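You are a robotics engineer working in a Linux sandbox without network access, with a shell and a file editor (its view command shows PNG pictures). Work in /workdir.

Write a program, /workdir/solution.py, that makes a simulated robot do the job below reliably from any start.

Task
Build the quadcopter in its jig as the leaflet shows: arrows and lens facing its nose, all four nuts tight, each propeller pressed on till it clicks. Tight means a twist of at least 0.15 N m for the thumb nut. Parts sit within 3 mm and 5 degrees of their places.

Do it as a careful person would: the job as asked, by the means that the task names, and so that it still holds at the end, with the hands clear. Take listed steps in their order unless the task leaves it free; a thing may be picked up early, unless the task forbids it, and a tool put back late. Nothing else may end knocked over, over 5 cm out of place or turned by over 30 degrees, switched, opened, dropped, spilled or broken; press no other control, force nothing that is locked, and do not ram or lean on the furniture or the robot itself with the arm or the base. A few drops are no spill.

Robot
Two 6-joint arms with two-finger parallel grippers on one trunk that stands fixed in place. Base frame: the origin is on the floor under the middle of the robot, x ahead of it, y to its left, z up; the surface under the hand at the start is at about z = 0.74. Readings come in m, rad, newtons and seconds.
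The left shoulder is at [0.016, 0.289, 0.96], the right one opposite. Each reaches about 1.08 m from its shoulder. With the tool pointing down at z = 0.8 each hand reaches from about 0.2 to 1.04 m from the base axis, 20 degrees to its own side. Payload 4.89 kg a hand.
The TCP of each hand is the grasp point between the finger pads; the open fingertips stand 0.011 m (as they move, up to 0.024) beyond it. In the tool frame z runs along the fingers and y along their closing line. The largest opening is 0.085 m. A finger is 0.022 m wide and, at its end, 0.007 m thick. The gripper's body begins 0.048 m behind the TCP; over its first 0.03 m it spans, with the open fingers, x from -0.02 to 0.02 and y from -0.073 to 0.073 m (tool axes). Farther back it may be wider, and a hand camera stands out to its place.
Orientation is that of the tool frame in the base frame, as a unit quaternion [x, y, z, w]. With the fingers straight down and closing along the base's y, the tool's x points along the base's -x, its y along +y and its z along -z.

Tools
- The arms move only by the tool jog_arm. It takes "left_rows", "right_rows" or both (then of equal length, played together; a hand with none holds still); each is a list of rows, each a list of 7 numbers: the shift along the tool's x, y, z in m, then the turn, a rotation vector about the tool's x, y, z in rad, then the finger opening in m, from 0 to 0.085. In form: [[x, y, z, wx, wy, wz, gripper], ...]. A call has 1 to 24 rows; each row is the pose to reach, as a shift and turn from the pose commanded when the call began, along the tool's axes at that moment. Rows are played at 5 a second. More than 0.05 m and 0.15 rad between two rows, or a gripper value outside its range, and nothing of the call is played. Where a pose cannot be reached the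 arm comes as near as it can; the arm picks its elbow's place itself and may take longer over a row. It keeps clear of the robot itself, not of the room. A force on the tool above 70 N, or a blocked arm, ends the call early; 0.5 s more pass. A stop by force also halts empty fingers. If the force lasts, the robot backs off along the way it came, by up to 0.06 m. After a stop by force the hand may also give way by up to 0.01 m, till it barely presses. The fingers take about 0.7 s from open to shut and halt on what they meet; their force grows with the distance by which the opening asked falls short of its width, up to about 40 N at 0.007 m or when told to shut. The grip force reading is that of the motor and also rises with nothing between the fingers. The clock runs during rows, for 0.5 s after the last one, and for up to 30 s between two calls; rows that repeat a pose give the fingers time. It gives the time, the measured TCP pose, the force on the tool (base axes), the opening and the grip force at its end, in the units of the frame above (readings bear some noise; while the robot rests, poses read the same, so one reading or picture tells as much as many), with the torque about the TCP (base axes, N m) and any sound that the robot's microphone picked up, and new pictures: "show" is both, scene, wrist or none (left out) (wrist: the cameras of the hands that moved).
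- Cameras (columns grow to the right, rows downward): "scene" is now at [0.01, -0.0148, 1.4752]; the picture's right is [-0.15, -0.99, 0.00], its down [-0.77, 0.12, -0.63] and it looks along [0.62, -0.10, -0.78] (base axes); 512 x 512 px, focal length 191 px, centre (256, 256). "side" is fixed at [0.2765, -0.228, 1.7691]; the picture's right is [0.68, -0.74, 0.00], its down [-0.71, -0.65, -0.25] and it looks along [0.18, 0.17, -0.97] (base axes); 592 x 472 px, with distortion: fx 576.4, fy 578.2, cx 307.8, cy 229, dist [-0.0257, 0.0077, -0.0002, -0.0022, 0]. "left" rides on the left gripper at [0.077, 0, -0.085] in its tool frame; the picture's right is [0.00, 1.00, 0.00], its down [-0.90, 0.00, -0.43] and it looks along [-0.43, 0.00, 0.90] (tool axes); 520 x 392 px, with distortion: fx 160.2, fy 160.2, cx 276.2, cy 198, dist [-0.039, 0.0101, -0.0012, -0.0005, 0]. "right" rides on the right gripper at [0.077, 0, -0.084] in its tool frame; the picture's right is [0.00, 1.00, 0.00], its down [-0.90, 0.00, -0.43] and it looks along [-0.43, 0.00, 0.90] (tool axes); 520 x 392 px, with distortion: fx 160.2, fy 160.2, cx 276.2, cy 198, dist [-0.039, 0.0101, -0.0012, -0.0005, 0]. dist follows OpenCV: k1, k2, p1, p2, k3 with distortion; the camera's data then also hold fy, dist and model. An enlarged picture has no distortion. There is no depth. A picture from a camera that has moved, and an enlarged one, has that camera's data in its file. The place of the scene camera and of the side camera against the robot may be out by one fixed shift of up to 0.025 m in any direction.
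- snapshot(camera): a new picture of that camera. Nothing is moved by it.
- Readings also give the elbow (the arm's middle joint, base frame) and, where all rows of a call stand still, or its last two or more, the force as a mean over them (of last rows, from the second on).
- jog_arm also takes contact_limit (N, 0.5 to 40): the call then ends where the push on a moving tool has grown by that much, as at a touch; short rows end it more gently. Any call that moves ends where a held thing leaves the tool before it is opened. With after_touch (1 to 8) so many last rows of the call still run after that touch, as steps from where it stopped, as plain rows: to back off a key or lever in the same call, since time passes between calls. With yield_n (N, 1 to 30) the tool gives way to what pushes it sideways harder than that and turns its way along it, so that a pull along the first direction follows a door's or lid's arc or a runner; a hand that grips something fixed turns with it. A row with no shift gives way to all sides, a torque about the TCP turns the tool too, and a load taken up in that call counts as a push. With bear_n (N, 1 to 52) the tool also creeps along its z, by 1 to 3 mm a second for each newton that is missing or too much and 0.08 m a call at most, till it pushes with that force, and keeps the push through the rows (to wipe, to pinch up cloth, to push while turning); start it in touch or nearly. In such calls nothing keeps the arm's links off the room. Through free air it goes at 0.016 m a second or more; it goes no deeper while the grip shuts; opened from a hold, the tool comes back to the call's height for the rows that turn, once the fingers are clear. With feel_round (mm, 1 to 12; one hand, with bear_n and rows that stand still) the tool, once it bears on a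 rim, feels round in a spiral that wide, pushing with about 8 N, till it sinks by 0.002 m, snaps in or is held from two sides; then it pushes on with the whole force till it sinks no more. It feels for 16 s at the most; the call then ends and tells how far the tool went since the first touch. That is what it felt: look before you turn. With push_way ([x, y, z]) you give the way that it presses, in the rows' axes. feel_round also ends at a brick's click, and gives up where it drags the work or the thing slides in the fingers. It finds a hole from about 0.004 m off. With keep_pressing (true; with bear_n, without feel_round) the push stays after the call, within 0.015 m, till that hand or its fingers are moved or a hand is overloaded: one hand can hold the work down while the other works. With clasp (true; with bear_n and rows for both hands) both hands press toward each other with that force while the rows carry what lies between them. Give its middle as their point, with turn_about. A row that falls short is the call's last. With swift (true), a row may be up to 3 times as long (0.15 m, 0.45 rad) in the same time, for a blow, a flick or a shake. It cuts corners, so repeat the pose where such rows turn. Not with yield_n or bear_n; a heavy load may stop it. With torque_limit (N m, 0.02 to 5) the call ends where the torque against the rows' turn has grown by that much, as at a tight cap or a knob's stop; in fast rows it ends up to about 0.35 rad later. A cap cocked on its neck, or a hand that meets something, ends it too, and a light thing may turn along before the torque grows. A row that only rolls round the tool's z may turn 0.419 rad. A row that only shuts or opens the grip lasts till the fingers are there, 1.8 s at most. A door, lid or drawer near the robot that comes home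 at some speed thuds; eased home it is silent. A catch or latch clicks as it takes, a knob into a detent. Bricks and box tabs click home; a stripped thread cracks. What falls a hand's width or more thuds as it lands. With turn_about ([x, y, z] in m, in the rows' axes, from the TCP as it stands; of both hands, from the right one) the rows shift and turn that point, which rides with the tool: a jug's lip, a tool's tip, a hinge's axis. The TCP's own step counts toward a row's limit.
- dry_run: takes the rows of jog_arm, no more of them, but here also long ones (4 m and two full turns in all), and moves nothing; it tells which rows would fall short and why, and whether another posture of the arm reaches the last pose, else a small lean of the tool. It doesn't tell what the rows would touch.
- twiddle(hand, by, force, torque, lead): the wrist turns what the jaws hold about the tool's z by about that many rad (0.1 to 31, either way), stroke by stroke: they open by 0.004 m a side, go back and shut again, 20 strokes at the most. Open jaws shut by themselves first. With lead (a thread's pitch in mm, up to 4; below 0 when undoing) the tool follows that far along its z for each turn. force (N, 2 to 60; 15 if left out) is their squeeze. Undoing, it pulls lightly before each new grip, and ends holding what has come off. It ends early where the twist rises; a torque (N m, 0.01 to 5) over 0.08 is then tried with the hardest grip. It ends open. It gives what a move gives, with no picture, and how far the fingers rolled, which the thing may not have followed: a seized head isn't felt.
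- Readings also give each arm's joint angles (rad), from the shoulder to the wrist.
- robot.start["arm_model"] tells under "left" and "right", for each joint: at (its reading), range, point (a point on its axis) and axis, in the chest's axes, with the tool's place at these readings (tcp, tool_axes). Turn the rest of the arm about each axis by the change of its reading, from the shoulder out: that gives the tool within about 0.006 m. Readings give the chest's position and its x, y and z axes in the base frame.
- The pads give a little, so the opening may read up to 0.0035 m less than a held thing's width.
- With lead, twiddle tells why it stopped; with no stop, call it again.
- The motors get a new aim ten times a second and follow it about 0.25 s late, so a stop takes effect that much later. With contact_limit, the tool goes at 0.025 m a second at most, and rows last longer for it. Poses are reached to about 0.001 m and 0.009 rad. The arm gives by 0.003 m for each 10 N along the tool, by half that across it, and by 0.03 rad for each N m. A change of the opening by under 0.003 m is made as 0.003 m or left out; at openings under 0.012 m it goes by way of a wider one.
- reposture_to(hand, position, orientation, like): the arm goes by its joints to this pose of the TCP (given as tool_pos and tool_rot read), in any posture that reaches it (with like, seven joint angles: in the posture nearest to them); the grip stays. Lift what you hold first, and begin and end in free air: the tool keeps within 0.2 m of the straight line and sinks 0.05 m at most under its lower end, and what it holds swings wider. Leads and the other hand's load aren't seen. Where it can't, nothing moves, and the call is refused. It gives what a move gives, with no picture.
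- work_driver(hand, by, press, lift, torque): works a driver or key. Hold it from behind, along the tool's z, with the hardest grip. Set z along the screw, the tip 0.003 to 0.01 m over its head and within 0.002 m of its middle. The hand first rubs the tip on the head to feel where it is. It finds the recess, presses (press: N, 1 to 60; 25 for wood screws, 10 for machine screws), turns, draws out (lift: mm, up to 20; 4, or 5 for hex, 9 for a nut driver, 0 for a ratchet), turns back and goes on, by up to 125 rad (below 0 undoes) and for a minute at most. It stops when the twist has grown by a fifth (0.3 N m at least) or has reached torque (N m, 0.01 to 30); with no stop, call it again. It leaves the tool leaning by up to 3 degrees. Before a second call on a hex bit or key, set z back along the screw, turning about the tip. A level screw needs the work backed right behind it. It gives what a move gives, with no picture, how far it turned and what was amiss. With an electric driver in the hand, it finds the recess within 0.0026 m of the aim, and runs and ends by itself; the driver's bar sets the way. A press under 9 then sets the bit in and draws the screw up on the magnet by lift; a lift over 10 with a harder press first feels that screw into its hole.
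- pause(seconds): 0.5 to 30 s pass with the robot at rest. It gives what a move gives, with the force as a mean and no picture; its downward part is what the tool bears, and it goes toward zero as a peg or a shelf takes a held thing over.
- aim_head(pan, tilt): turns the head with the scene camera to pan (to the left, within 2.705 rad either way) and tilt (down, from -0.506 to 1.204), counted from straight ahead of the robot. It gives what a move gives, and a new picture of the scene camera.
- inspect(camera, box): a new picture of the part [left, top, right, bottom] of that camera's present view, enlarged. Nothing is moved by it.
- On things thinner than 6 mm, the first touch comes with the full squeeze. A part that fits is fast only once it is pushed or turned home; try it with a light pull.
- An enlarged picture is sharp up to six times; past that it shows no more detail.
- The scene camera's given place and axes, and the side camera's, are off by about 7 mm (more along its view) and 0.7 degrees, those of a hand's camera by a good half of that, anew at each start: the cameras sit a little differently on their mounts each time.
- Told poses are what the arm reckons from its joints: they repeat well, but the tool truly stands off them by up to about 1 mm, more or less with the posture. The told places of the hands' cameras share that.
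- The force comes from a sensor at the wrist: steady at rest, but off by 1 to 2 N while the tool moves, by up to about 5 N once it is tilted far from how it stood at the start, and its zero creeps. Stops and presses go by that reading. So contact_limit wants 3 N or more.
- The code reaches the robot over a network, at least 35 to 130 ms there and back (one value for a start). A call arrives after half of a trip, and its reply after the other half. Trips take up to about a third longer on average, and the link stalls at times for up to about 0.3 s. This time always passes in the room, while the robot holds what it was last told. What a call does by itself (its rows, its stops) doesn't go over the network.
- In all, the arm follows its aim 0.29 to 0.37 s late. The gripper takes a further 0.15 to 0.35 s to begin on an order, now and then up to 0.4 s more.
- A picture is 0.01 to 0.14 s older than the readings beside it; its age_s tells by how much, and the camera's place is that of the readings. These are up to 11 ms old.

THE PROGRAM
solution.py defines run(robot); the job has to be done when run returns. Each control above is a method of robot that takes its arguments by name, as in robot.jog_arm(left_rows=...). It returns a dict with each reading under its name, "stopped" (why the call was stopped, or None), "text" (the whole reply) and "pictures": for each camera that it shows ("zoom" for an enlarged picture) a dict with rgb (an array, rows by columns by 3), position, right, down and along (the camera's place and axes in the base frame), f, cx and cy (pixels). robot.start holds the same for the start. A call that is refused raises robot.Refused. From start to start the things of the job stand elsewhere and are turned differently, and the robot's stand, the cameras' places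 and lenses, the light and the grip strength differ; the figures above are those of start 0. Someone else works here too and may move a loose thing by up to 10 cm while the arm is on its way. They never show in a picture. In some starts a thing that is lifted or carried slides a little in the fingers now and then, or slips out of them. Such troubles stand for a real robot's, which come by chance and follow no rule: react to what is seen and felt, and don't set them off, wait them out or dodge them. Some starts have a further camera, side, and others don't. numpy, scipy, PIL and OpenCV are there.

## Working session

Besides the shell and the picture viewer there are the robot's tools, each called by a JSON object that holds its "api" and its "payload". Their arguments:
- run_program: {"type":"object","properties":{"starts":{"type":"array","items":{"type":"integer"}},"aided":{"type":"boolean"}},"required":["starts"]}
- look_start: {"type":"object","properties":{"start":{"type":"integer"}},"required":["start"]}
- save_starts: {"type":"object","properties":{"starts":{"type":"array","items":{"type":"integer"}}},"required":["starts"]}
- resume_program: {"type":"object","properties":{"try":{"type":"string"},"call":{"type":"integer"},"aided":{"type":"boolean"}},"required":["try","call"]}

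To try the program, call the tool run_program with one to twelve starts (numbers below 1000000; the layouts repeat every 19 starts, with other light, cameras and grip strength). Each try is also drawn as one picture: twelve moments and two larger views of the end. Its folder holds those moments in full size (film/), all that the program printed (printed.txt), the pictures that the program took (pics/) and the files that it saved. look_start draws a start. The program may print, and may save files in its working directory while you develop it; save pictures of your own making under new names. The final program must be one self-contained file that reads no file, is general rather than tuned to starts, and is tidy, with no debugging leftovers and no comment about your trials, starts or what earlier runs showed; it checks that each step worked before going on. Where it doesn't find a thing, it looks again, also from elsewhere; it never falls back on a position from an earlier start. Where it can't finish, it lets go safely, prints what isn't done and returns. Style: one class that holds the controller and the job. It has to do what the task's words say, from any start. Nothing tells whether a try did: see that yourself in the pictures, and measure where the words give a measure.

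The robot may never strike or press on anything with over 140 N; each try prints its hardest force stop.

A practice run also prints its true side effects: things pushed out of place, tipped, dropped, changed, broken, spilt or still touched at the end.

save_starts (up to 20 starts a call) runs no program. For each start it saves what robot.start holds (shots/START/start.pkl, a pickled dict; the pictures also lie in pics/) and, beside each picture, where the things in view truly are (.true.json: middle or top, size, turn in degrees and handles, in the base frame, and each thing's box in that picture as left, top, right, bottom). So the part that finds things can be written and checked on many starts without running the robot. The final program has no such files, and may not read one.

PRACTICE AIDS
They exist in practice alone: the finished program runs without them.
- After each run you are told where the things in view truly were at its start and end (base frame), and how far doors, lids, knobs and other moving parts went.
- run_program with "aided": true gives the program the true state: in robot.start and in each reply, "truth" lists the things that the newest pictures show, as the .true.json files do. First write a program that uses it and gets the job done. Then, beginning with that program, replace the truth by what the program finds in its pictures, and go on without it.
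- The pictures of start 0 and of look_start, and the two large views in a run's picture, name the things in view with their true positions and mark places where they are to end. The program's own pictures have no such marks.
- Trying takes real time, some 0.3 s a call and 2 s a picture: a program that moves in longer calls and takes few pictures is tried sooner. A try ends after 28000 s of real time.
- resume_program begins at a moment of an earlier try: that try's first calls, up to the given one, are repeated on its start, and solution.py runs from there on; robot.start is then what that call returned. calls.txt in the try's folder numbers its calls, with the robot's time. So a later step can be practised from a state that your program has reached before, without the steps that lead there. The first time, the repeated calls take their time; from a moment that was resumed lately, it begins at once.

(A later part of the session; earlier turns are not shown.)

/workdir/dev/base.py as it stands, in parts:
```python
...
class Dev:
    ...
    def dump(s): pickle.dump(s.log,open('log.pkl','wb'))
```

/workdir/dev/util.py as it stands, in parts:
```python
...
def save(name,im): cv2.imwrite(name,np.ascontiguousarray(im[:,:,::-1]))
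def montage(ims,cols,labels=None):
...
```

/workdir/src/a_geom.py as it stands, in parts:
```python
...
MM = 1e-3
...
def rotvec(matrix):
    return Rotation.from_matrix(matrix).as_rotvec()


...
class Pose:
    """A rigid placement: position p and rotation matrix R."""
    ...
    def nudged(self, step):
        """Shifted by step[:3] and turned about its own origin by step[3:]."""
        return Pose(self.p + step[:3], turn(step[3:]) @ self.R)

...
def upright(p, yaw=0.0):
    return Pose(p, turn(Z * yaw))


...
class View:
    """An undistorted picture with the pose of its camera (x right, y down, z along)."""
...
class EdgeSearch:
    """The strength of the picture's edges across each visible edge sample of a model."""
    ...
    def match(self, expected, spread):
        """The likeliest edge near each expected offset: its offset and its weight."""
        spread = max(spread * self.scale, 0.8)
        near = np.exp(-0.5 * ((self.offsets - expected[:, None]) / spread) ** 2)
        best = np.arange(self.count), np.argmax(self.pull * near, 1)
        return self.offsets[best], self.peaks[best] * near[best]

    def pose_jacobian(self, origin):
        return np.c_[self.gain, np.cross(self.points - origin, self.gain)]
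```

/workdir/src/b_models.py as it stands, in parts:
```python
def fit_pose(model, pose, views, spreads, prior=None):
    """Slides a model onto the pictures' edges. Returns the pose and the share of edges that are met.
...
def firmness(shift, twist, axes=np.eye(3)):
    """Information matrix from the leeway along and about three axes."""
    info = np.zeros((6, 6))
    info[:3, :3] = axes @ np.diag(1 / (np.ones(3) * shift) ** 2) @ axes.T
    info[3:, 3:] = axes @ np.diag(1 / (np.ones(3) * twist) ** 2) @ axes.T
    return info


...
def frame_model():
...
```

```bash
cd /workdir; cat dev/proto.py dev/proto2.py dev/e5.py dev/util.py dev/meas.py
```

```text
import pickle
MOUNT={'right':Pose(np.array([2.14,3.63,-0.17])*MM,turn(np.array([0.03,0.6,-1.97])*MM)),'left':Pose(np.array([-1.86,1.0,1.04])*MM,turn(np.array([-1.3,1.59,6.7])*MM))}
JIG={'right':upright([.50967,-.11974,.76806],-0.003),'left':upright([.51014,-.11957,.76683])}
def tipreach(w): return float(np.interp(w,[0,.013,.02,.03,.04,.06,.085],[.0232,.0238,.0237,.0232,.022,.0186,.0106]))
class P:
    def __init__(s,robot):
        s.robot=robot;s.st=dict(robot.start);s.log=[]
        s.aim={h:s.tool(h) for h in('left','right')}
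        s.open={h:min(.085,s.st[h+'_gripper_width']) for h in('left','right')}
    def tool(s,h): return Pose(s.st[h+'_tool_pos'],Rotation.from_quat(s.st[h+'_tool_rot']).as_matrix())
    def call(s,name,**k):
        r=getattr(s.robot,name)(**k);s.st.update(r);s.last=r
        extra=[l for l in r['text'].split('\n') if not l.startswith(('left','right','time','chest','head'))]
        if name!='inspect' and extra: print('   #',' | '.join(extra)[:400])
        return r
    def go(s,h,goal=None,opening=None,step=.04,hold=0,**k):
        if opening is not None: s.open[h]=opening
        goal=goal or s.aim[h]
        while True:
            a=s.aim[h];d=a.R.T@(goal.p-a.p);w=rotvec(a.R.T@goal.R)
            n=int(max(1,np.ceil(np.linalg.norm(d)/step),np.ceil(np.linalg.norm(w)/.14)));m=min(n,24-hold)
            rows=[[*map(float,d*i/n),*map(float,w*i/n),s.open[h]] for i in range(1,m+1)]
            r=s.call('jog_arm',**{h+'_rows':rows+[rows[-1]]*hold},**k)
            s.aim[h]=a@Pose(d*m/n,turn(w*m/n))
            if r['stopped']:
                u=unit(goal.p-a.p);s.aim[h]=Pose(a.p+u*((s.tool(h).p-a.p)@u),s.aim[h].R);return r
            if m==n: return r
    def settle(s,h,goal):
        s.go(h,goal,hold=1)
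        for i in range(3):
            t=s.tool(h);e=goal.p-t.p;w=rotvec(goal.R@t.R.T)
            d=np.where(abs(e)>.00058,np.round(e/MM)*MM,0);dw=np.where(abs(w)>.0055,w,0)
            if not d.any() and not dw.any(): break
            s.go(h,s.aim[h].nudged(np.r_[d,dw]))
        t=s.tool(h);s.bias=s.aim[h].p-goal.p
        return (goal.p-t.p)*1e3
    def look(s,h,Pt,half,tag=''):
        c=s.tool(h)@Pose([.077,0,-.085],np.array([[0,1,0],[-.9026,0,-.4306],[-.4306,0,.9026]]).T)
        l=c.inv()(Pt);u=160.2*l[:2]/l[2]+[276.2,198];k=max(33,half*160.2/l[2])
        box=[max(0,u[0]-k*1.3),max(0,u[1]-k),min(520,u[0]+k*1.3),min(392,u[1]+k)]
        z=s.call('inspect',camera=h,box=[int(b) for b in box])['pictures']['zoom']
        s.log.append(dict(tag=tag,pic=z,hand=h,pos=s.tool(h).p,rot=s.tool(h).R,width=s.st[h+'_gripper_width']))
        return View(z,MOUNT[h])
    def say(s,h,tag):
        r=s.st;print(tag,'p',r[h+'_tool_pos'],'F',r[h+'_force'],'T',r[h+'_torque'],'w',r[h+'_gripper_width'],r[h+'_gripper_force'])
    def over(s,h,goal,z=.87):
        a=s.aim[h]
        if a.p[2]<z: s.go(h,Pose([*a.p[:2],z],a.R))
        ya=Pose(R=a.R@DOWN).yaw;yb=Pose(R=goal.R@DOWN).yaw
        if abs(ya-yb)>3: s.go(h,pointing_down([*((a.p+goal.p)/2)[:2],z],(ya+yb)/2))
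        s.go(h,Pose([*goal.p[:2],max(z,goal.p[2])],goal.R))
    def fetch(s,h,model,pose,grip,width,half,tag,measure=True,opening=None):
        """grip: tool pose in the part's frame"""
        g=pose@grip
        s.over(h,g,.87);s.go(h,g.shifted(Z*.04),opening=opening or width+.012,hold=2)
        v=s.look(h,pose(model.corners.mean(0)),half,tag)
        if measure:
            p2,sup=fit_pose(model,pose,[v],(3,2,1,.5,.3),(pose,firmness([.003,.003,.0003],[.002,.002,.02])))
            print(tag,'fit',np.round((p2.p-pose.p)*1e3,2),round(sup,2));pose=p2
        g=pose@grip
        s.go(h,g.shifted(Z*.003));s.settle(h,g)
        s.go(h,opening=max(0,width-.008),hold=1);s.say(h,tag+' gripped')
        held=s.tool(h).inv()@pose
        held.p[1]=0
        s.go(h,s.aim[h].shifted(Z*.03),step=.01)
        return held
    def inhand(s,h,model,held,half,tag):
        t=s.tool(h);pose=t@held
        v=s.look(h,pose(model.corners.mean(0)),half,tag)
        w=s.st[h+'_gripper_width']*1e3;tip=tipreach(w*MM)*1e3
        v.blockers=[(Model([Solid(oblong(23,20,0,sg*(w/2+9.5)),-50,tip+.5,'') for sg in(1,-1)],50),t)]
        p2,sup=fit_pose(model,pose,[v],(1.5,1,.5,.3,.2),(pose,firmness([.001,.001,.001],[.02,.05,.02],t.R)))
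        h2=t.inv()@p2
        print(tag,'inhand',np.round(h2.p*1e3,2),'d',np.round((h2.p-held.p)*1e3,2),np.round(np.degrees(rotvec(h2.R@held.R.T)),2),round(sup,2))
        return h2
    def put(s,h,model,held,target,entry,half,tag,width,release=True,limit=8):
        g=target@held.inv()
        s.over(h,g.shifted(Z*(entry+.02)),.87)
        s.go(h,g.shifted(Z*(entry+.004)),hold=2)
        h2=s.inhand(h,model,held,half,tag)
        held=Pose(h2.p,held.R)
        g=target@held.inv()
        print(' err',np.round(s.settle(h,g.shifted(Z*(entry+.003))),2))
        r=s.go(h,s.aim[h].shifted(-Z*(entry+.005)),step=.004,contact_limit=limit)
        s.say(h,tag+' down, above seat %.1f'%((s.tool(h).p[2]-g.p[2])*1e3))
        if release:
            s.go(h,opening=width+.008,hold=1);s.go(h,s.aim[h].shifted(Z*.04),step=.015,hold=1)
            s.look(h,target(model.corners.mean(0)),half,tag+' after')
        return g
def G(x,z,yaw=0): return pointing_down([x*MM,0,z*MM+.0237],yaw)
def run(robot):
    s=P(robot)
    try: job(s)
    finally: pickle.dump(s.log,open('log.pkl','wb'))
def job(s):
    s.go('right',pointing_down([.45,-.5,1.0]))
    m=arm_model()
    for i,(sx,sy) in enumerate(CORNERS):
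        pose=upright([.402+.052*i,.18,.762],-np.pi/2)
        held=s.fetch('left',m,pose,G(33,-2),.016,.05,'arm%d'%i)
        s.put('left',m,held,JIG['left']@upright([.027*sx,.027*sy,0],np.arctan2(sy,sx)),.0433,.045,'arm%d'%i,.016)
    s.over('left',pointing_down([.45,.35,.95]),.9)
    for tag,m,pose,z,w in(('esc',board_model(41,22,15,'g'),upright([.4064,-.2614,.755],np.radians(16.5)),0,.022),('fc',board_model(38,20,17,'b'),upright([.6337,-.19,.7546],np.radians(128)),.0087,.02)):
        held=s.fetch('right',m,pose,G(0,9.7,0 if tag=='esc' else -np.pi/2),w,.028,tag)
        s.put('right',m,held,JIG['right']@upright([0,0,z]),.023-z,.028,tag,w)
    m=camera_model()
    held=s.fetch('right',m,upright([.69165,-.39094,.7405],np.radians(141.7)),G(0,12,np.pi),.024,.02,'cam')
    s.put('right',m,held,JIG['right']@upright([.055,0,0]),.008,.02,'cam',.024)
    s.over('right',pointing_down([.45,-.5,.95]),.9)
    m=sleeve_model()
    for i,p in enumerate([[.4943,-.0397,.7538],[.683,.072,.74],[.685,.001,.74],[.694,.16,.74]]):
        sx,sy=CORNERS[i];a=np.arctan2(sy,sx) if sx>0 else np.arctan2(-sy,-sx)
        held=s.fetch('left',m,upright(p),G(0,14),.013,.02,'sl%d'%i)
        s.put('left',m,held,JIG['left']@upright([.027*sx,.027*sy,.006],a),.0373,.02,'sl%d'%i,.013)
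    s.over('left',pointing_down([.45,.35,.95]),.9)
    m=plate_model()
    held=s.fetch('right',m,upright([.6045,-.3997,.7628]),G(0,4),.018,.045,'top')
    s.put('right',m,held,JIG['right']@upright([0,0,.031]),.0123,.045,'top',.018)
    s.look('right',JIG['right'].p,.08,'all')
def job(s):
    h='right';m=nut_model()
    for i,(p,c) in enumerate([([.556,-.24,.7545],(1,-1)),([.55,-.323,.7545],(-1,-1))]):
        pose=upright(p)
        s.over(h,pose@G(0,5),.88);s.go(h,hold=1)
        v=s.look(h,pose.p,.03,'n')
        rgb=v.rgb.astype(float);k=(rgb[...,1]>rgb[...,2]*1.25);ys,xs=np.nonzero(k)
        q=v.on_level(np.array([np.median(xs),np.median(ys)]),.766);pose=upright([q[0],q[1],.7545]);print(q)
        held=s.fetch(h,m,pose,G(0,4.5),.0195,.02,'nut%d'%i)
        g=s.put(h,m,held,JIG[h]@upright([.027*c[0],.027*c[1],.040]),.0033,.02,'nut%d'%i,.0195,release=False,limit=5)
        for k in range(5):
            r=s.call('twiddle',hand=h,by=31 if i else 15,force=20,torque=0.22,lead=0.8)
            s.say(h,'tw z %.1f t %.0f'%((s.tool(h).p[2]-g.p[2])*1e3+40,r['time_s']));print(s.st['right_tool_rot'],r['stopped'])
            s.look(h,g.p-Z*.025,.025,'tw')
            if r['stopped'] or 'twist' in r['text']: break
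        s.aim[h]=s.tool(h);s.open[h]=.03
        s.go(h,s.aim[h].shifted(Z*.04),hold=1)
        s.look(h,g.p-Z*.03,.025,'nut after')
    for i,(x,c,col) in enumerate([(.392,(1,-1),'o'),(.432,(-1,-1),'g')]):
        m=hub_model(col)
        held=s.fetch(h,m,upright([x-.0004,-.3755,.7628],-np.pi/2*0+np.pi/2),G(0,2,np.pi),.015,.03,'prop%d'%i)
        a=np.arctan2(c[1],c[0])
        if i==0: a+=np.pi
        g=s.put(h,m,held,JIG[h]@upright([.0919*c[0],.0919*c[1],.0256],a),.0075,.03,'prop%d'%i,.015,release=False,limit=6)
        for lim in (10,20,30):
            r=s.go(h,s.aim[h].shifted(-Z*.012),step=.002,contact_limit=lim)
            s.say(h,'press z %.1f'%((s.tool(h).p[2]-g.p[2])*1e3))
            if 'click' in r['text']: break
        s.go(h,Pose(s.tool(h).p,s.aim[h].R));s.say(h,'relaxed z %.1f'%((s.tool(h).p[2]-g.p[2])*1e3))
        s.go(h,opening=.026,hold=1);s.go(h,s.aim[h].shifted(Z*.04),hold=1)
        s.look(h,g.p-Z*.02,.04,'prop after')
    s.over(h,pointing_down([.5,-.12,.93]));s.go(h,opening=.085,hold=3)
    s.look('right',JIG['right'].p,.14,'all')
def run(robot):
    s=P(robot);global MOUNT
    MOUNT={'left':Pose(),'right':Pose()}
    T=robot.start['truth']
    tp=[t for t in T if t['name']=='top plate'][0]['centre'];J=np.array([tp[0]-.095,tp[1]+.28,.7675])
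    park={'left':pointing_down([.4,.5,1.02]),'right':pointing_down([.4,-.5,1.02])}
    for h in park: s.go(h,park[h])
    r=s.call('aim_head',pan=0.0,tilt=0.95);s.log.append(dict(tag='head',pic=r['pictures']['scene']))
    def stand(P,dist,lean,yaw):
        R=turn(Z*yaw);cam=np.array(P)+R@[-dist*np.sin(lean),0,dist*np.cos(lean)]
        return pointing_down(cam+R@[.077,0,-.085],yaw)
    rng=np.random.default_rng(int(tp[0]*1e4))
    out=open('dry.txt','w')
    for h,sg in(('right',-1),('left',1)):
        for dx,dy in((-.09,.3),(.14,.3),(.14 if sg>0 else -.09,0)):
            c=J+[dx,sg*dy,-.015];s.go(h,stand(c,.29,.2,0),hold=1,opening=.085);s.look(h,c,.135,'tile')
        for yaw,d,ln in((0,.3,0),(-1.5,.17,.35),(0,.19,.1),(1.5,.2,.3)):
            c=J+[.005,0,.01];s.go(h,stand(c,d,ln,yaw),hold=1,opening=.03);s.look(h,c,.12 if d>.25 else .062,'jig')
        s.look(h,s.tool(h)([0,0,.012]),.022,'fingers')
        for t in T:
            c=np.array(t['centre'])
            if (c[1]>J[1]/2)!=(sg>0): continue
            if t['name'] in('motor arm','push-on propeller') and abs(c[0]-J[0]+.11)>.02: continue
            half={'motor arm':.06,'push-on propeller':.065,'top plate':.055}.get(t['name'],.035)
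            s.go(h,stand(c,.19,0,0),hold=1,opening=.04);s.look(h,c,half,'A '+t['name']);s.log[-1]['truth']=t
            yaw=rng.uniform(-1.2,1.2)
            s.go(h,pointing_down([c[0],c[1],c[2]+.085],yaw),hold=1);s.look(h,c,half*.8,'B '+t['name']);s.log[-1]['truth']=t
        s.go(h,Pose(s.aim[h].p*[1,1,0]+[0,0,.93],s.aim[h].R))
        for rows in([[0,0,0.01,0,0,0,.04]],[[0,0,0,0,0,2.5,.04],[0,0,0,0,0,4,.04]],[[.3,0,0.1,0,0,0,.04],[-.9,0,0.1,0,0,0,.04]]):
            try: r=robot.dry_run(**{h+'_rows':rows});print({k:v for k,v in r.items() if k!='pictures'},file=out)
            except robot.Refused as e: print('refused',e,file=out)
        s.go(h,park[h])
    out.close()
    pickle.dump(dict(log=s.log,J=J,T=T),open('data.pkl','wb'))
import numpy as np, cv2, json, pickle, glob, os
def load_pic(base):
    d=json.load(open(base+'.json'))
    d={k:(np.array(v) if isinstance(v,list) else v) for k,v in d.items()}
    d['rgb']=cv2.imread(base+'.png')[:,:,::-1].copy()
    return d
def project(p,P):
    P=np.asarray(P,float)-p['position']
    x=P@p['right'];y=P@p['down'];z=P@p['along']
    x=x/z;y=y/z
    if 'dist' in p:
        k1,k2,p1,p2,k3=p['dist'];r2=x*x+y*y
        a=1+k1*r2+k2*r2**2+k3*r2**3
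        x,y=x*a+2*p1*x*y+p2*(r2+2*x*x),y*a+p1*(r2+2*y*y)+2*p2*x*y
    return np.stack([p['f']*x+p['cx'],p.get('fy',p['f'])*y+p['cy']],-1)
def rect(p,x0,x1,y0,y1,z,res):
    xs=np.arange(x1,x0,-res);ys=np.arange(y1,y0,-res)
    X,Y=np.meshgrid(xs,ys,indexing='ij')
    uv=project(p,np.stack([X,Y,np.full_like(X,z)],-1)).astype(np.float32)
    return cv2.remap(p['rgb'],uv[...,0]-.5,uv[...,1]-.5,cv2.INTER_CUBIC)
def save(name,im): cv2.imwrite(name,np.ascontiguousarray(im[:,:,::-1]))
def montage(ims,cols,labels=None):
    h=max(i.shape[0] for i in ims);w=max(i.shape[1] for i in ims)
    rows=(len(ims)+cols-1)//cols
    M=np.zeros((rows*h,cols*w,3),np.uint8)
    for k,i in enumerate(ims):
        r,c=divmod(k,cols);M[r*h:r*h+i.shape[0],c*w:c*w+i.shape[1]]=i
        if labels is not None:
            cv2.putText(M,str(labels[k]),(c*w+3,r*h+14),0,0.5,(0,0,0),3);cv2.putText(M,str(labels[k]),(c*w+3,r*h+14),0,0.5,(255,255,0),1)
    return M
def truth(s):
    names={}
    for f in glob.glob(f'/workdir/shots/{s}/pics/*.true.json'):
        for t in json.load(open(f))['things']:
            names[(t['name'],tuple(t['centre']))]=t
    return list(names.values())
import sys;sys.path.insert(0,'/workdir/dev');sys.path.insert(0,'/workdir/src')
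from util import *
from a_geom import *
np.set_printoptions(linewidth=200,precision=2,suppress=True)
def overlay(v,model,pose,gam=0.7):
    im=(255*(v.rgb/255.)**gam).astype(np.uint8).copy()
    e=EdgeSearch(v,model,pose,0.001)
    if e.count:
        o,w=e.match(np.zeros(e.count),0.0002)
        for p,ww in zip(e.pixels,w):
            cv2.circle(im,(int(round(p[0]*16)),int(round(p[1]*16))),12,(0,255,0) if ww>.3 else (255,0,255),-1,cv2.LINE_AA,4)
    return im[::-1,::-1].copy()
def fitall(groups,build,par,free,mounts,fit_mount=False,sched=(2,1.5,1,.6,.4,.3,.2,.2),perview=0,ps=1.0,poseprior=None):
    """groups: list of dict(pose, hand, views)"""
    par=dict(par);hands=list(mounts)
    nv=sum(len(g['views']) for g in groups)
    n=6*len(groups)+6*len(hands)+len(free)+(3*nv if perview else 0)
    for g in groups:
        for v in g['views']:
            if not hasattr(v,'off'): v.off=np.zeros(3)
    for sp in sched:
        sp*=MM
        m=build(**par);D=[]
        for k in free:
            q=dict(par);q[k]+=1e-7;D.append((build(**q).points-m.points)/1e-7)
        E=[];iv=0
        for gi,g in enumerate(groups):
            for v in g['views']:
                v.camera=(v.told@mounts[g['hand']]).shifted(v.off)
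                e=EdgeSearch(v,m,g['pose'],2.5*sp)
                if e.count:
                    J=np.zeros((e.count,n));J[:,6*gi:6*gi+6]=e.pose_jacobian(g['pose'].p)
                    o=6*len(groups)+6*hands.index(g['hand'])
                    if fit_mount:
                        Jc=-e.pose_jacobian(v.camera.p);J[:,o:o+3]=Jc[:,:3]@v.told.R;J[:,o+3:o+6]=Jc[:,3:]@v.told.R
                    o=6*len(groups)+6*len(hands)
                    for j,d in enumerate(D): J[:,o+j]=np.einsum('ij,ij->i',e.gain,d[e.index]@g['pose'].R.T)
                    if perview: J[:,o+len(free)+3*iv:o+len(free)+3*iv+3]=-e.gain
                    E.append((e,J))
                iv+=1
        pr=np.r_[np.tile(poseprior if poseprior is not None else [.003]*3+[.02]*3,len(groups)),np.tile([.003]*3+[.01]*3,len(hands)),np.full(len(free),ps)]
        cur=np.zeros(n)
        if perview:
            pr=np.r_[pr,np.full(3*nv,perview)];cur[-3*nv:]=np.concatenate([v.off for g in groups for v in g['views']])
        x=np.zeros(n)
        for it in range(5):
            A=np.diag(1/pr**2);b=-cur/pr**2;ss=0;sw=0;cnt=0
            for e,J in E:
                o,w=e.match(J@x,sp);A+=J.T@(J*w[:,None])/4;b+=J.T@(w*o)/4
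                ss+=(w*((o-J@x)/e.scale)**2).sum();sw+=w.sum();cnt+=e.count
            x=np.linalg.solve(A,b)
        for gi,g in enumerate(groups): g['pose']=g['pose'].nudged(x[6*gi:6*gi+6])
        for hi,h in enumerate(hands): mounts[h]=mounts[h].nudged(x[6*len(groups)+6*hi:][:6])
        o=6*len(groups)+6*len(hands)
        for j,k in enumerate(free): par[k]+=x[o+j]
        if perview:
            for iv,v in enumerate(v for g in groups for v in g['views']): v.off=v.off+x[o+len(free)+3*iv:][:3]
    print('rms mm %.3f  support %.2f'%(np.sqrt(ss/sw)*1e3,sw/cnt),{k:round(float(par[k]),2) for k in free})
    for g in groups: print(' pose',g['pose'].p*1e3,np.degrees(rotvec(g['pose'].R)))
    return par
```

```bash
cd /workdir; cat runs/009_start20/calls.txt | tail -5; cat > dev/v9.py <<'E'
import sys;sys.path.insert(0,'/workdir/dev')
from util import *
s=sys.argv[1];pre=sys.argv[2].split(',')
D=pickle.load(open(f'/workdir/runs/009_start{s}/data.pkl','rb'))
L=[(i,e) for i,e in enumerate(D['log']) if any(e['tag'].startswith(p) for p in pre)]
sc=float(sys.argv[3]) if len(sys.argv)>3 else 1
ims=[cv2.resize(e['pic']['rgb'] if e['tag']=='head' else e['pic']['rgb'][::-1,::-1],None,fx=sc,fy=sc,interpolation=cv2.INTER_AREA) for i,e in L]
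print([e['pic']['rgb'].shape for i,e in L][:3])
save('/workdir/view/m.png',montage(ims,int(sys.argv[4]) if len(sys.argv)>4 else 3,[f"{i} {e['tag']}" for i,e in L]))
E
python dev/v9.py 20 head,tile 0.9 4
```

```text
87 104.1 s jog_arm
88 104.1 s dry_run
89 104.2 s dry_run
90 104.2 s dry_run
91 107.4 s jog_arm
[(512, 512, 3), (392, 520, 3), (392, 520, 3)]
```

View /workdir/view/m.png

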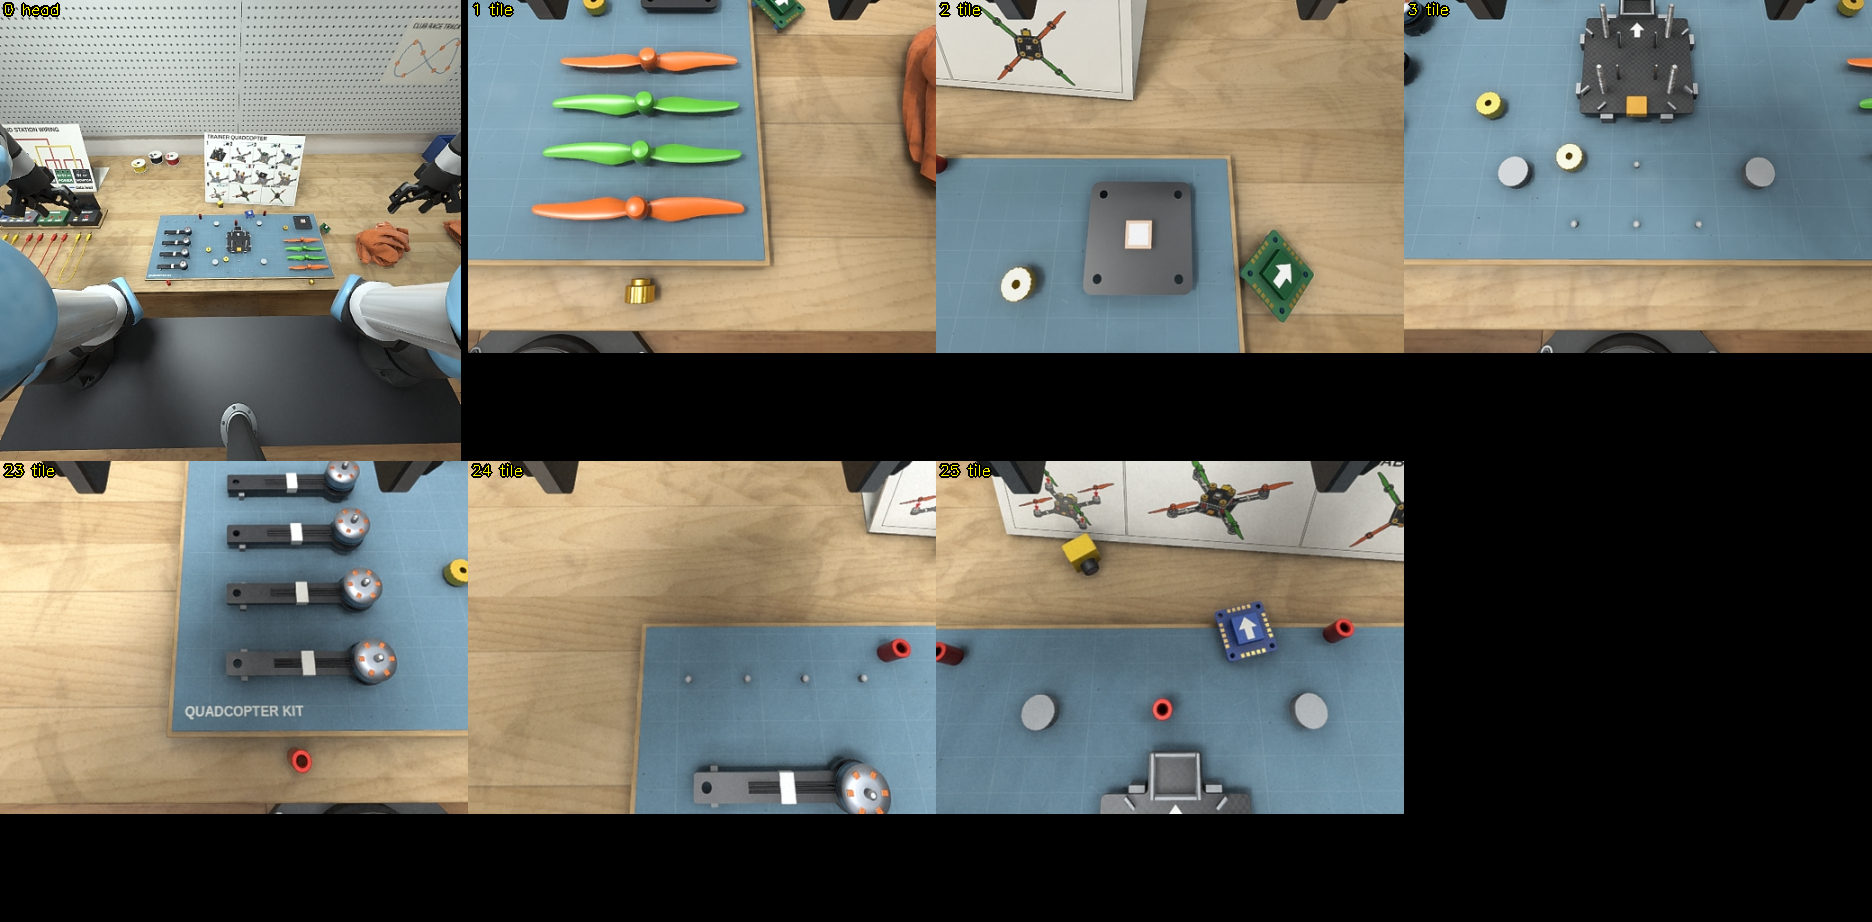

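```bash
cd /workdir; python dev/v9.py 20 A,B,jig,fingers 0.55 7
```

```text
[(392, 520, 3), (392, 520, 3), (392, 520, 3)]
```

View /workdir/view/m.png

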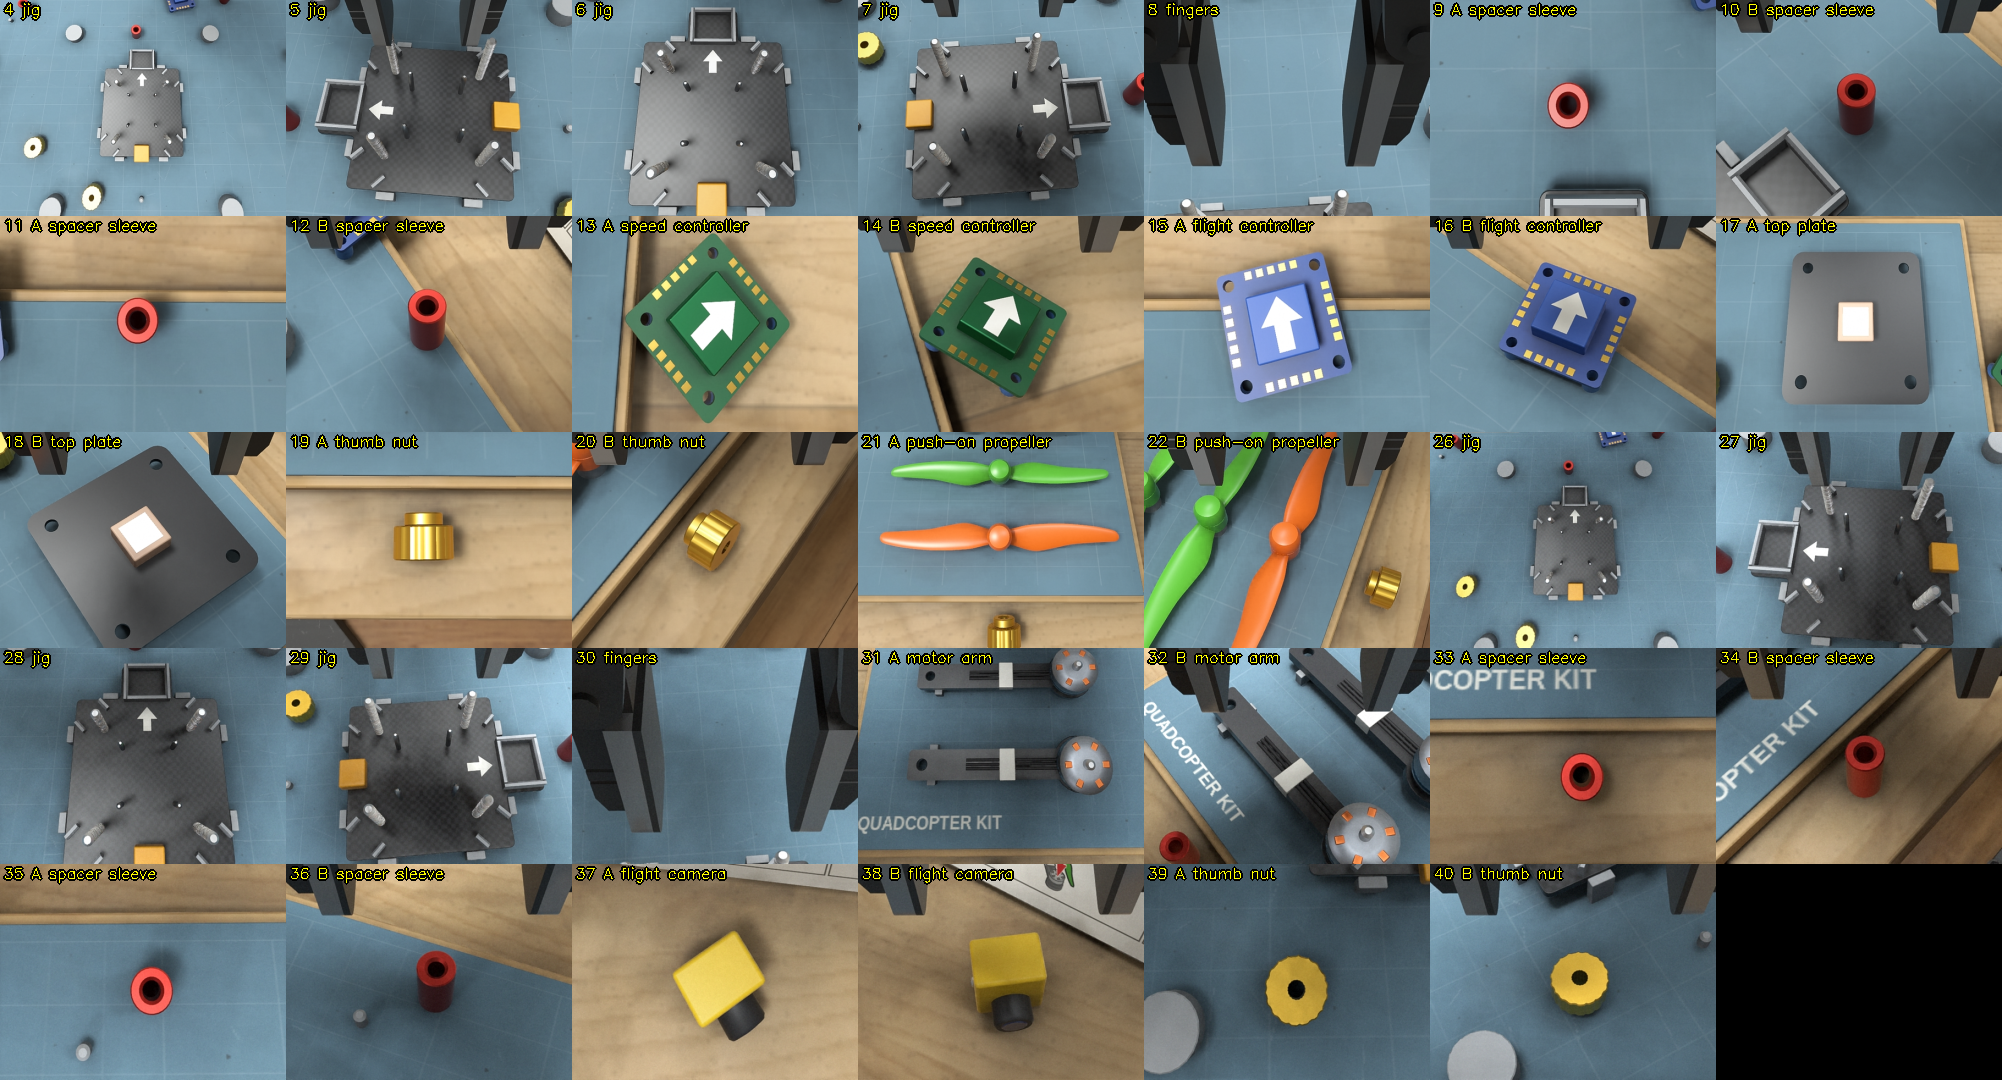

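```bash
cd /workdir
python - <<'E'
import pickle,numpy as np
np.set_printoptions(precision=3,suppress=True,linewidth=200)
s=pickle.load(open('shots/0/start.pkl','rb'))
m=s['arm_model']
for h in('left','right'):
    print(h,type(m[h]), m[h] if h=='left' else '')
print([k for k in s if k not in('text',)])
E
python - <<'E'
import sys;sys.path.insert(0,'/workdir/dev')
from util import *
ims=[];lab=[]
for s in (22,23,25,26,27,30,31,32,34,36,37):
    D=pickle.load(open(f'/workdir/runs/009_start{s}/data.pkl','rb'))
    T=[e for e in D['log'] if e['tag']=='tile']
    for k in (1,2,5):
        ims.append(cv2.resize(T[k]['pic']['rgb'][::-1,::-1],None,fx=.6,fy=.6,interpolation=cv2.INTER_AREA));lab.append(f'{s} {k}')
save('/workdir/view/m.png',montage(ims,6,lab))
E
```

```text
left <class 'dict'> {'at': [0.32306, 0.16668, 0.0, 1.51512, 1.6818, 1.5701, 0.32289], 'range': [[-2.96706, 2.96706], [-1.65806, 1.95477], [0.0, 0.0], [0.03491, 2.86234], [-1.15192, 4.76475], [-2.96706, 2.96706], [-3.05433, 3.05433]], 'point': [[0.06, 0.42, 0.0], [0.0162, 0.2891, 0.0], [0.0162, 0.2891, 0.0], [0.1246, 0.391, 0.4191], [0.4941, 0.2673, 0.3757], [0.4538, 0.1469, 0.3757], [0.5486, 0.1151, 0.2757]], 'axis': [[0.0, 0.0, -1.0], [0.3174, 0.9483, 0.0], [0.0, 0.0, 0.0], [0.3174, 0.9483, 0.0], [-0.3174, -0.9483, 0.0], [0.9483, -0.3174, 0.0], [0.0002, 0.0006, 1.0]], 'slides': [False, False, False, False, False, False, False], 'tcp': [0.5485, 0.115, 0.1336], 'tool_axes': [[-1.0, 0.0002, 0.0002], [0.0002, 1.0, -0.0006], [-0.0002, -0.0006, -1.0]]}
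right <class 'dict'> 
['stopped', 'time_s', 'left_tool_pos', 'left_tool_rot', 'left_force', 'left_torque', 'left_gripper_width', 'left_gripper_force', 'left_joint angles', 'left_elbow', 'right_tool_pos', 'right_tool_rot', 'right_force', 'right_torque', 'right_gripper_width', 'right_gripper_force', 'right_joint angles', 'right_elbow', 'chest position', 'chest axes', 'head pan, tilt', 'pictures', 'arm_model']
```

View /workdir/view/m.png

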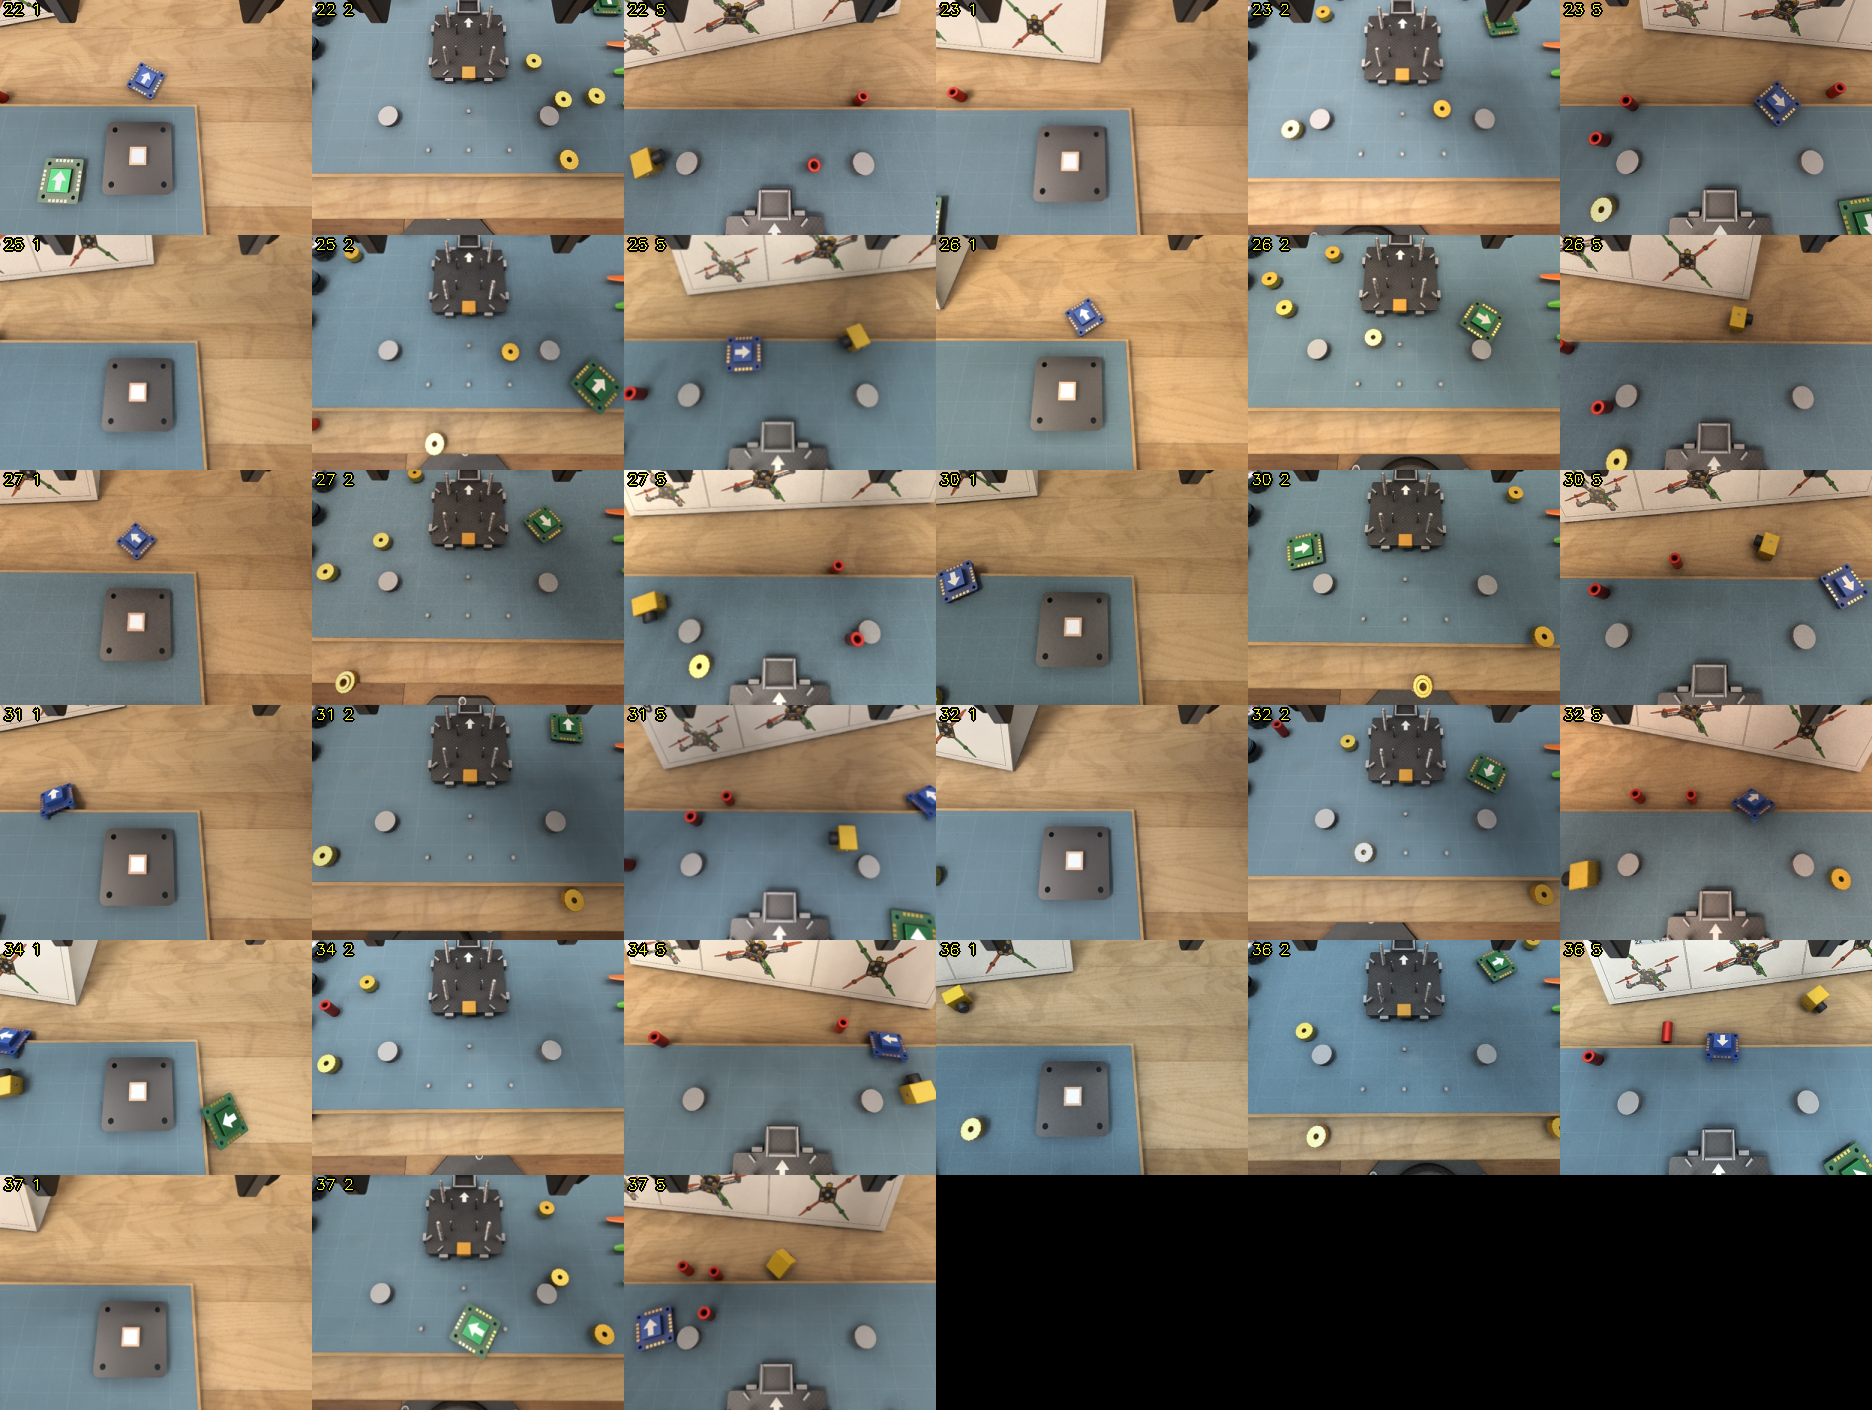

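```bash
cd /workdir; cat > dev/cal9.py <<'E'
import sys;sys.path.insert(0,'/workdir/dev')
from util import *
import time
exec(open('/workdir/src/a_geom.py').read());exec(open('/workdir/src/b_models.py').read())
np.set_printoptions(linewidth=200,precision=2,suppress=True)
def fit_mount(sights,mount,pose,spreads):
    """sights: (view, model, fixed pose or None)"""
    for spread in np.array(spreads)*MM:
        terms=[]
        for view,model,fixed in sights:
            view.camera=view.told@mount
            s=EdgeSearch(view,model,fixed or pose,2.5*spread)
            if not s.count: continue
            Jc=-s.pose_jacobian(view.camera.p)
            terms.append((s,np.c_[s.pose_jacobian(pose.p)*(fixed is None),Jc[:,:3]@view.told.R,Jc[:,3:]@view.told.R]))
        stiff=1/np.array([.01]*3+[.002,.002,.05]+[.004]*3+[.008]*3)**2
        away=np.r_[0,0,0,np.cross(Z,pose.R[:,2]),mount.p,rotvec(mount.R)]
        step=np.zeros(12)
        for _ in range(4):
            A,b=np.diag(stiff),-stiff*away;sup=[];ss=0;sw=0
            for s,J in terms:
                o,w=s.match(J@step,spread);A+=J.T@(J*w[:,None])/4;b+=J.T@(o*w)/4;sup.append(w.mean());ss+=(w*((o-J@step)/s.scale)**2).sum();sw+=w.sum()
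            step=np.linalg.solve(A,b)
        pose,mount=pose.nudged(step[:6]),mount.nudged(step[6:])
    return mount,pose,np.array(sup),np.sqrt(ss/sw)*1e3
if __name__=='__main__':
  fm=frame_model();out={}
  for s in (20,22,23,25,26,27,30,31,32,34,36,37):
    D=pickle.load(open(f'/workdir/runs/009_start{s}/data.pkl','rb'))
    for h in('right','left'):
        V=[View(e['pic']) for e in D['log'] if e['tag']=='jig' and e['hand']==h]
        t=time.time()
        p0,sup0=fit_pose(fm,upright(D['J']),V[:1],(6,4,3,2,1,.5),(upright(D['J']),firmness([.01,.01,.003],[.002,.002,.05])))
        m,p,sup,rms=fit_mount([(v,fm,None) for v in V],Pose(),p0,(6,5,4,3,2,1.5,1,.6,.4,.3,.2))
        print(s,h[0],m.p*1e3,rotvec(m.R)*1e3,(p.p-D['J'])*1e3,np.degrees(rotvec(p.R)),sup,'%.2f %.1fs'%(rms,time.time()-t))
        out[s,h]=(m.p,m.R,p.p,p.R)
  pickle.dump(out,open('/workdir/dev/cal9.pkl','wb'))
E
python dev/cal9.py
```

```text
20 r [-0.84  0.61 -0.15] [-0.86  1.24 -4.08] [ 0.75 -0.12  2.3 ] [ 0.06 -0.11  0.11] [0.37 0.52 0.47 0.49] 0.16 0.6s
20 l [2.66 5.39 3.66] [-2.39  0.1   5.3 ] [0.6  0.22 0.93] [ 0.05 -0.16  0.11] [0.36 0.47 0.44 0.49] 0.17 0.7s
22 r [2.48 2.59 2.03] [ 5.2  -4.1  -0.94] [ 0.24  0.27 -7.75] [-0.02 -0.03 -0.1 ] [0.38 0.49 0.48 0.51] 0.17 0.6s
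22 l [-4.53  1.27  2.53] [-3.25  2.84 -4.14] [-0.85  0.05 -5.81] [-0.    0.02  0.01] [0.36 0.47 0.43 0.48] 0.17 0.6s
23 r [-1.7   4.69  1.84] [ 2.84 -0.51 -0.29] [ 0.1  -0.47  1.19] [ 0.04 -0.01  0.05] [0.34 0.45 0.42 0.44] 0.16 0.6s
23 l [ 3.88  4.18 -1.54] [ 0.59 -2.15 -1.41] [-0.29  0.19 13.44] [ 0.02 -0.05 -0.11] [0.37 0.5  0.43 0.5 ] 0.17 0.6s
25 r [-0.45 -1.12  1.8 ] [-2.16  7.78 -4.77] [-0.02 -0.06 -6.3 ] [0.04 0.   0.27] [0.33 0.46 0.39 0.42] 0.19 0.5s
25 l [-1.53  1.66  0.09] [ 3.17  3.39 -4.36] [0.17 0.59 0.99] [ 0.03 -0.03  0.24] [0.27 0.37 0.34 0.37] 0.21 0.6s
26 r [-4.12  0.12  0.24] [ 3.63 -4.03  2.18] [-0.6  -0.63  0.16] [-0.05  0.02 -0.31] [0.36 0.49 0.45 0.49] 0.16 0.6s
26 l [ 0.31  0.82 -0.75] [-4.44 -2.04 -4.52] [-1.31  0.07 -0.31] [-0.    0.09 -0.26] [0.34 0.45 0.4  0.45] 0.20 0.6s
27 r [ 1.95 -3.99 -2.11] [ 0.95 -4.89 -2.41] [-0.72  0.58 -4.21] [-0.06  0.01 -0.15] [0.34 0.48 0.41 0.45] 0.18 0.6s
27 l [1.39 0.86 0.83] [-0.62 -2.25 -0.99] [-0.05 -0.22  1.05] [-0.03  0.01 -0.27] [0.32 0.43 0.37 0.42] 0.19 0.6s
30 r [-0.04 -0.41  0.36] [-2.02  2.8  -4.19] [ 0.62 -1.08  1.2 ] [-0.05 -0.05 -0.25] [0.36 0.49 0.45 0.5 ] 0.17 0.7s
30 l [-4.67  2.16  5.19] [-4.8   2.84 -3.98] [-0.62  0.59  6.59] [-0.05  0.05 -0.04] [0.36 0.49 0.45 0.5 ] 0.17 0.7s
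31 r [1.84 2.39 3.16] [-0.38  1.2   1.58] [0.44 0.3  6.93] [-0.01 -0.02 -0.13] [0.36 0.47 0.47 0.49] 0.16 0.6s
31 l [ 1.15 -1.03  0.55] [-7.03 -0.07 -4.71] [-0.03 -0.59 -0.27] [-0.06  0.02 -0.32] [0.29 0.39 0.35 0.39] 0.19 0.7s
32 r [2.91 0.68 0.44] [ 6.39 -3.85  2.12] [ 0.24  0.62 -3.17] [ 0.06 -0.08 -0.36] [0.36 0.49 0.43 0.47] 0.18 0.6s
32 l [ 0.12  2.02 -0.38] [ 4.94 -0.34  0.6 ] [ 0.84  0.63 -2.12] [ 0.09 -0.09 -0.2 ] [0.34 0.45 0.41 0.45] 0.18 0.6s
34 r [ 1.73 -2.85 -2.65] [ 1.61  0.63 12.93] [-0.03  0.44  2.2 ] [ 0.04 -0.03 -0.09] [0.35 0.49 0.44 0.48] 0.17 0.6s
34 l [ 2.63 -2.59  1.87] [-7.66  5.01 -0.22] [-0.04 -0.06 -0.2 ] [-0.04 -0.01 -0.19] [0.34 0.48 0.41 0.48] 0.17 0.6s
36 r [ 0.66 -1.29  0.96] [-4.11 -3.63  2.31] [ 0.51 -0.64  1.2 ] [-0.04  0.01  0.02] [0.35 0.48 0.44 0.49] 0.17 0.6s
36 l [1.87 4.39 3.  ] [5.1  2.04 5.5 ] [ 0.04 -0.22  1.79] [-0.02 -0.04  0.  ] [0.38 0.5  0.49 0.53] 0.16 0.6s
37 r [-4.34  5.17  2.92] [ 4.61 -0.6  -0.56] [-0.46 -0.93  2.78] [-0.08  0.02  0.06] [0.34 0.45 0.42 0.43] 0.17 0.6s
37 l [-2.67  0.26  1.23] [-5.95 -0.32  4.74] [-0.47  0.58 -1.5 ] [-0.02  0.05  0.11] [0.32 0.43 0.38 0.43] 0.18 0.6s
```

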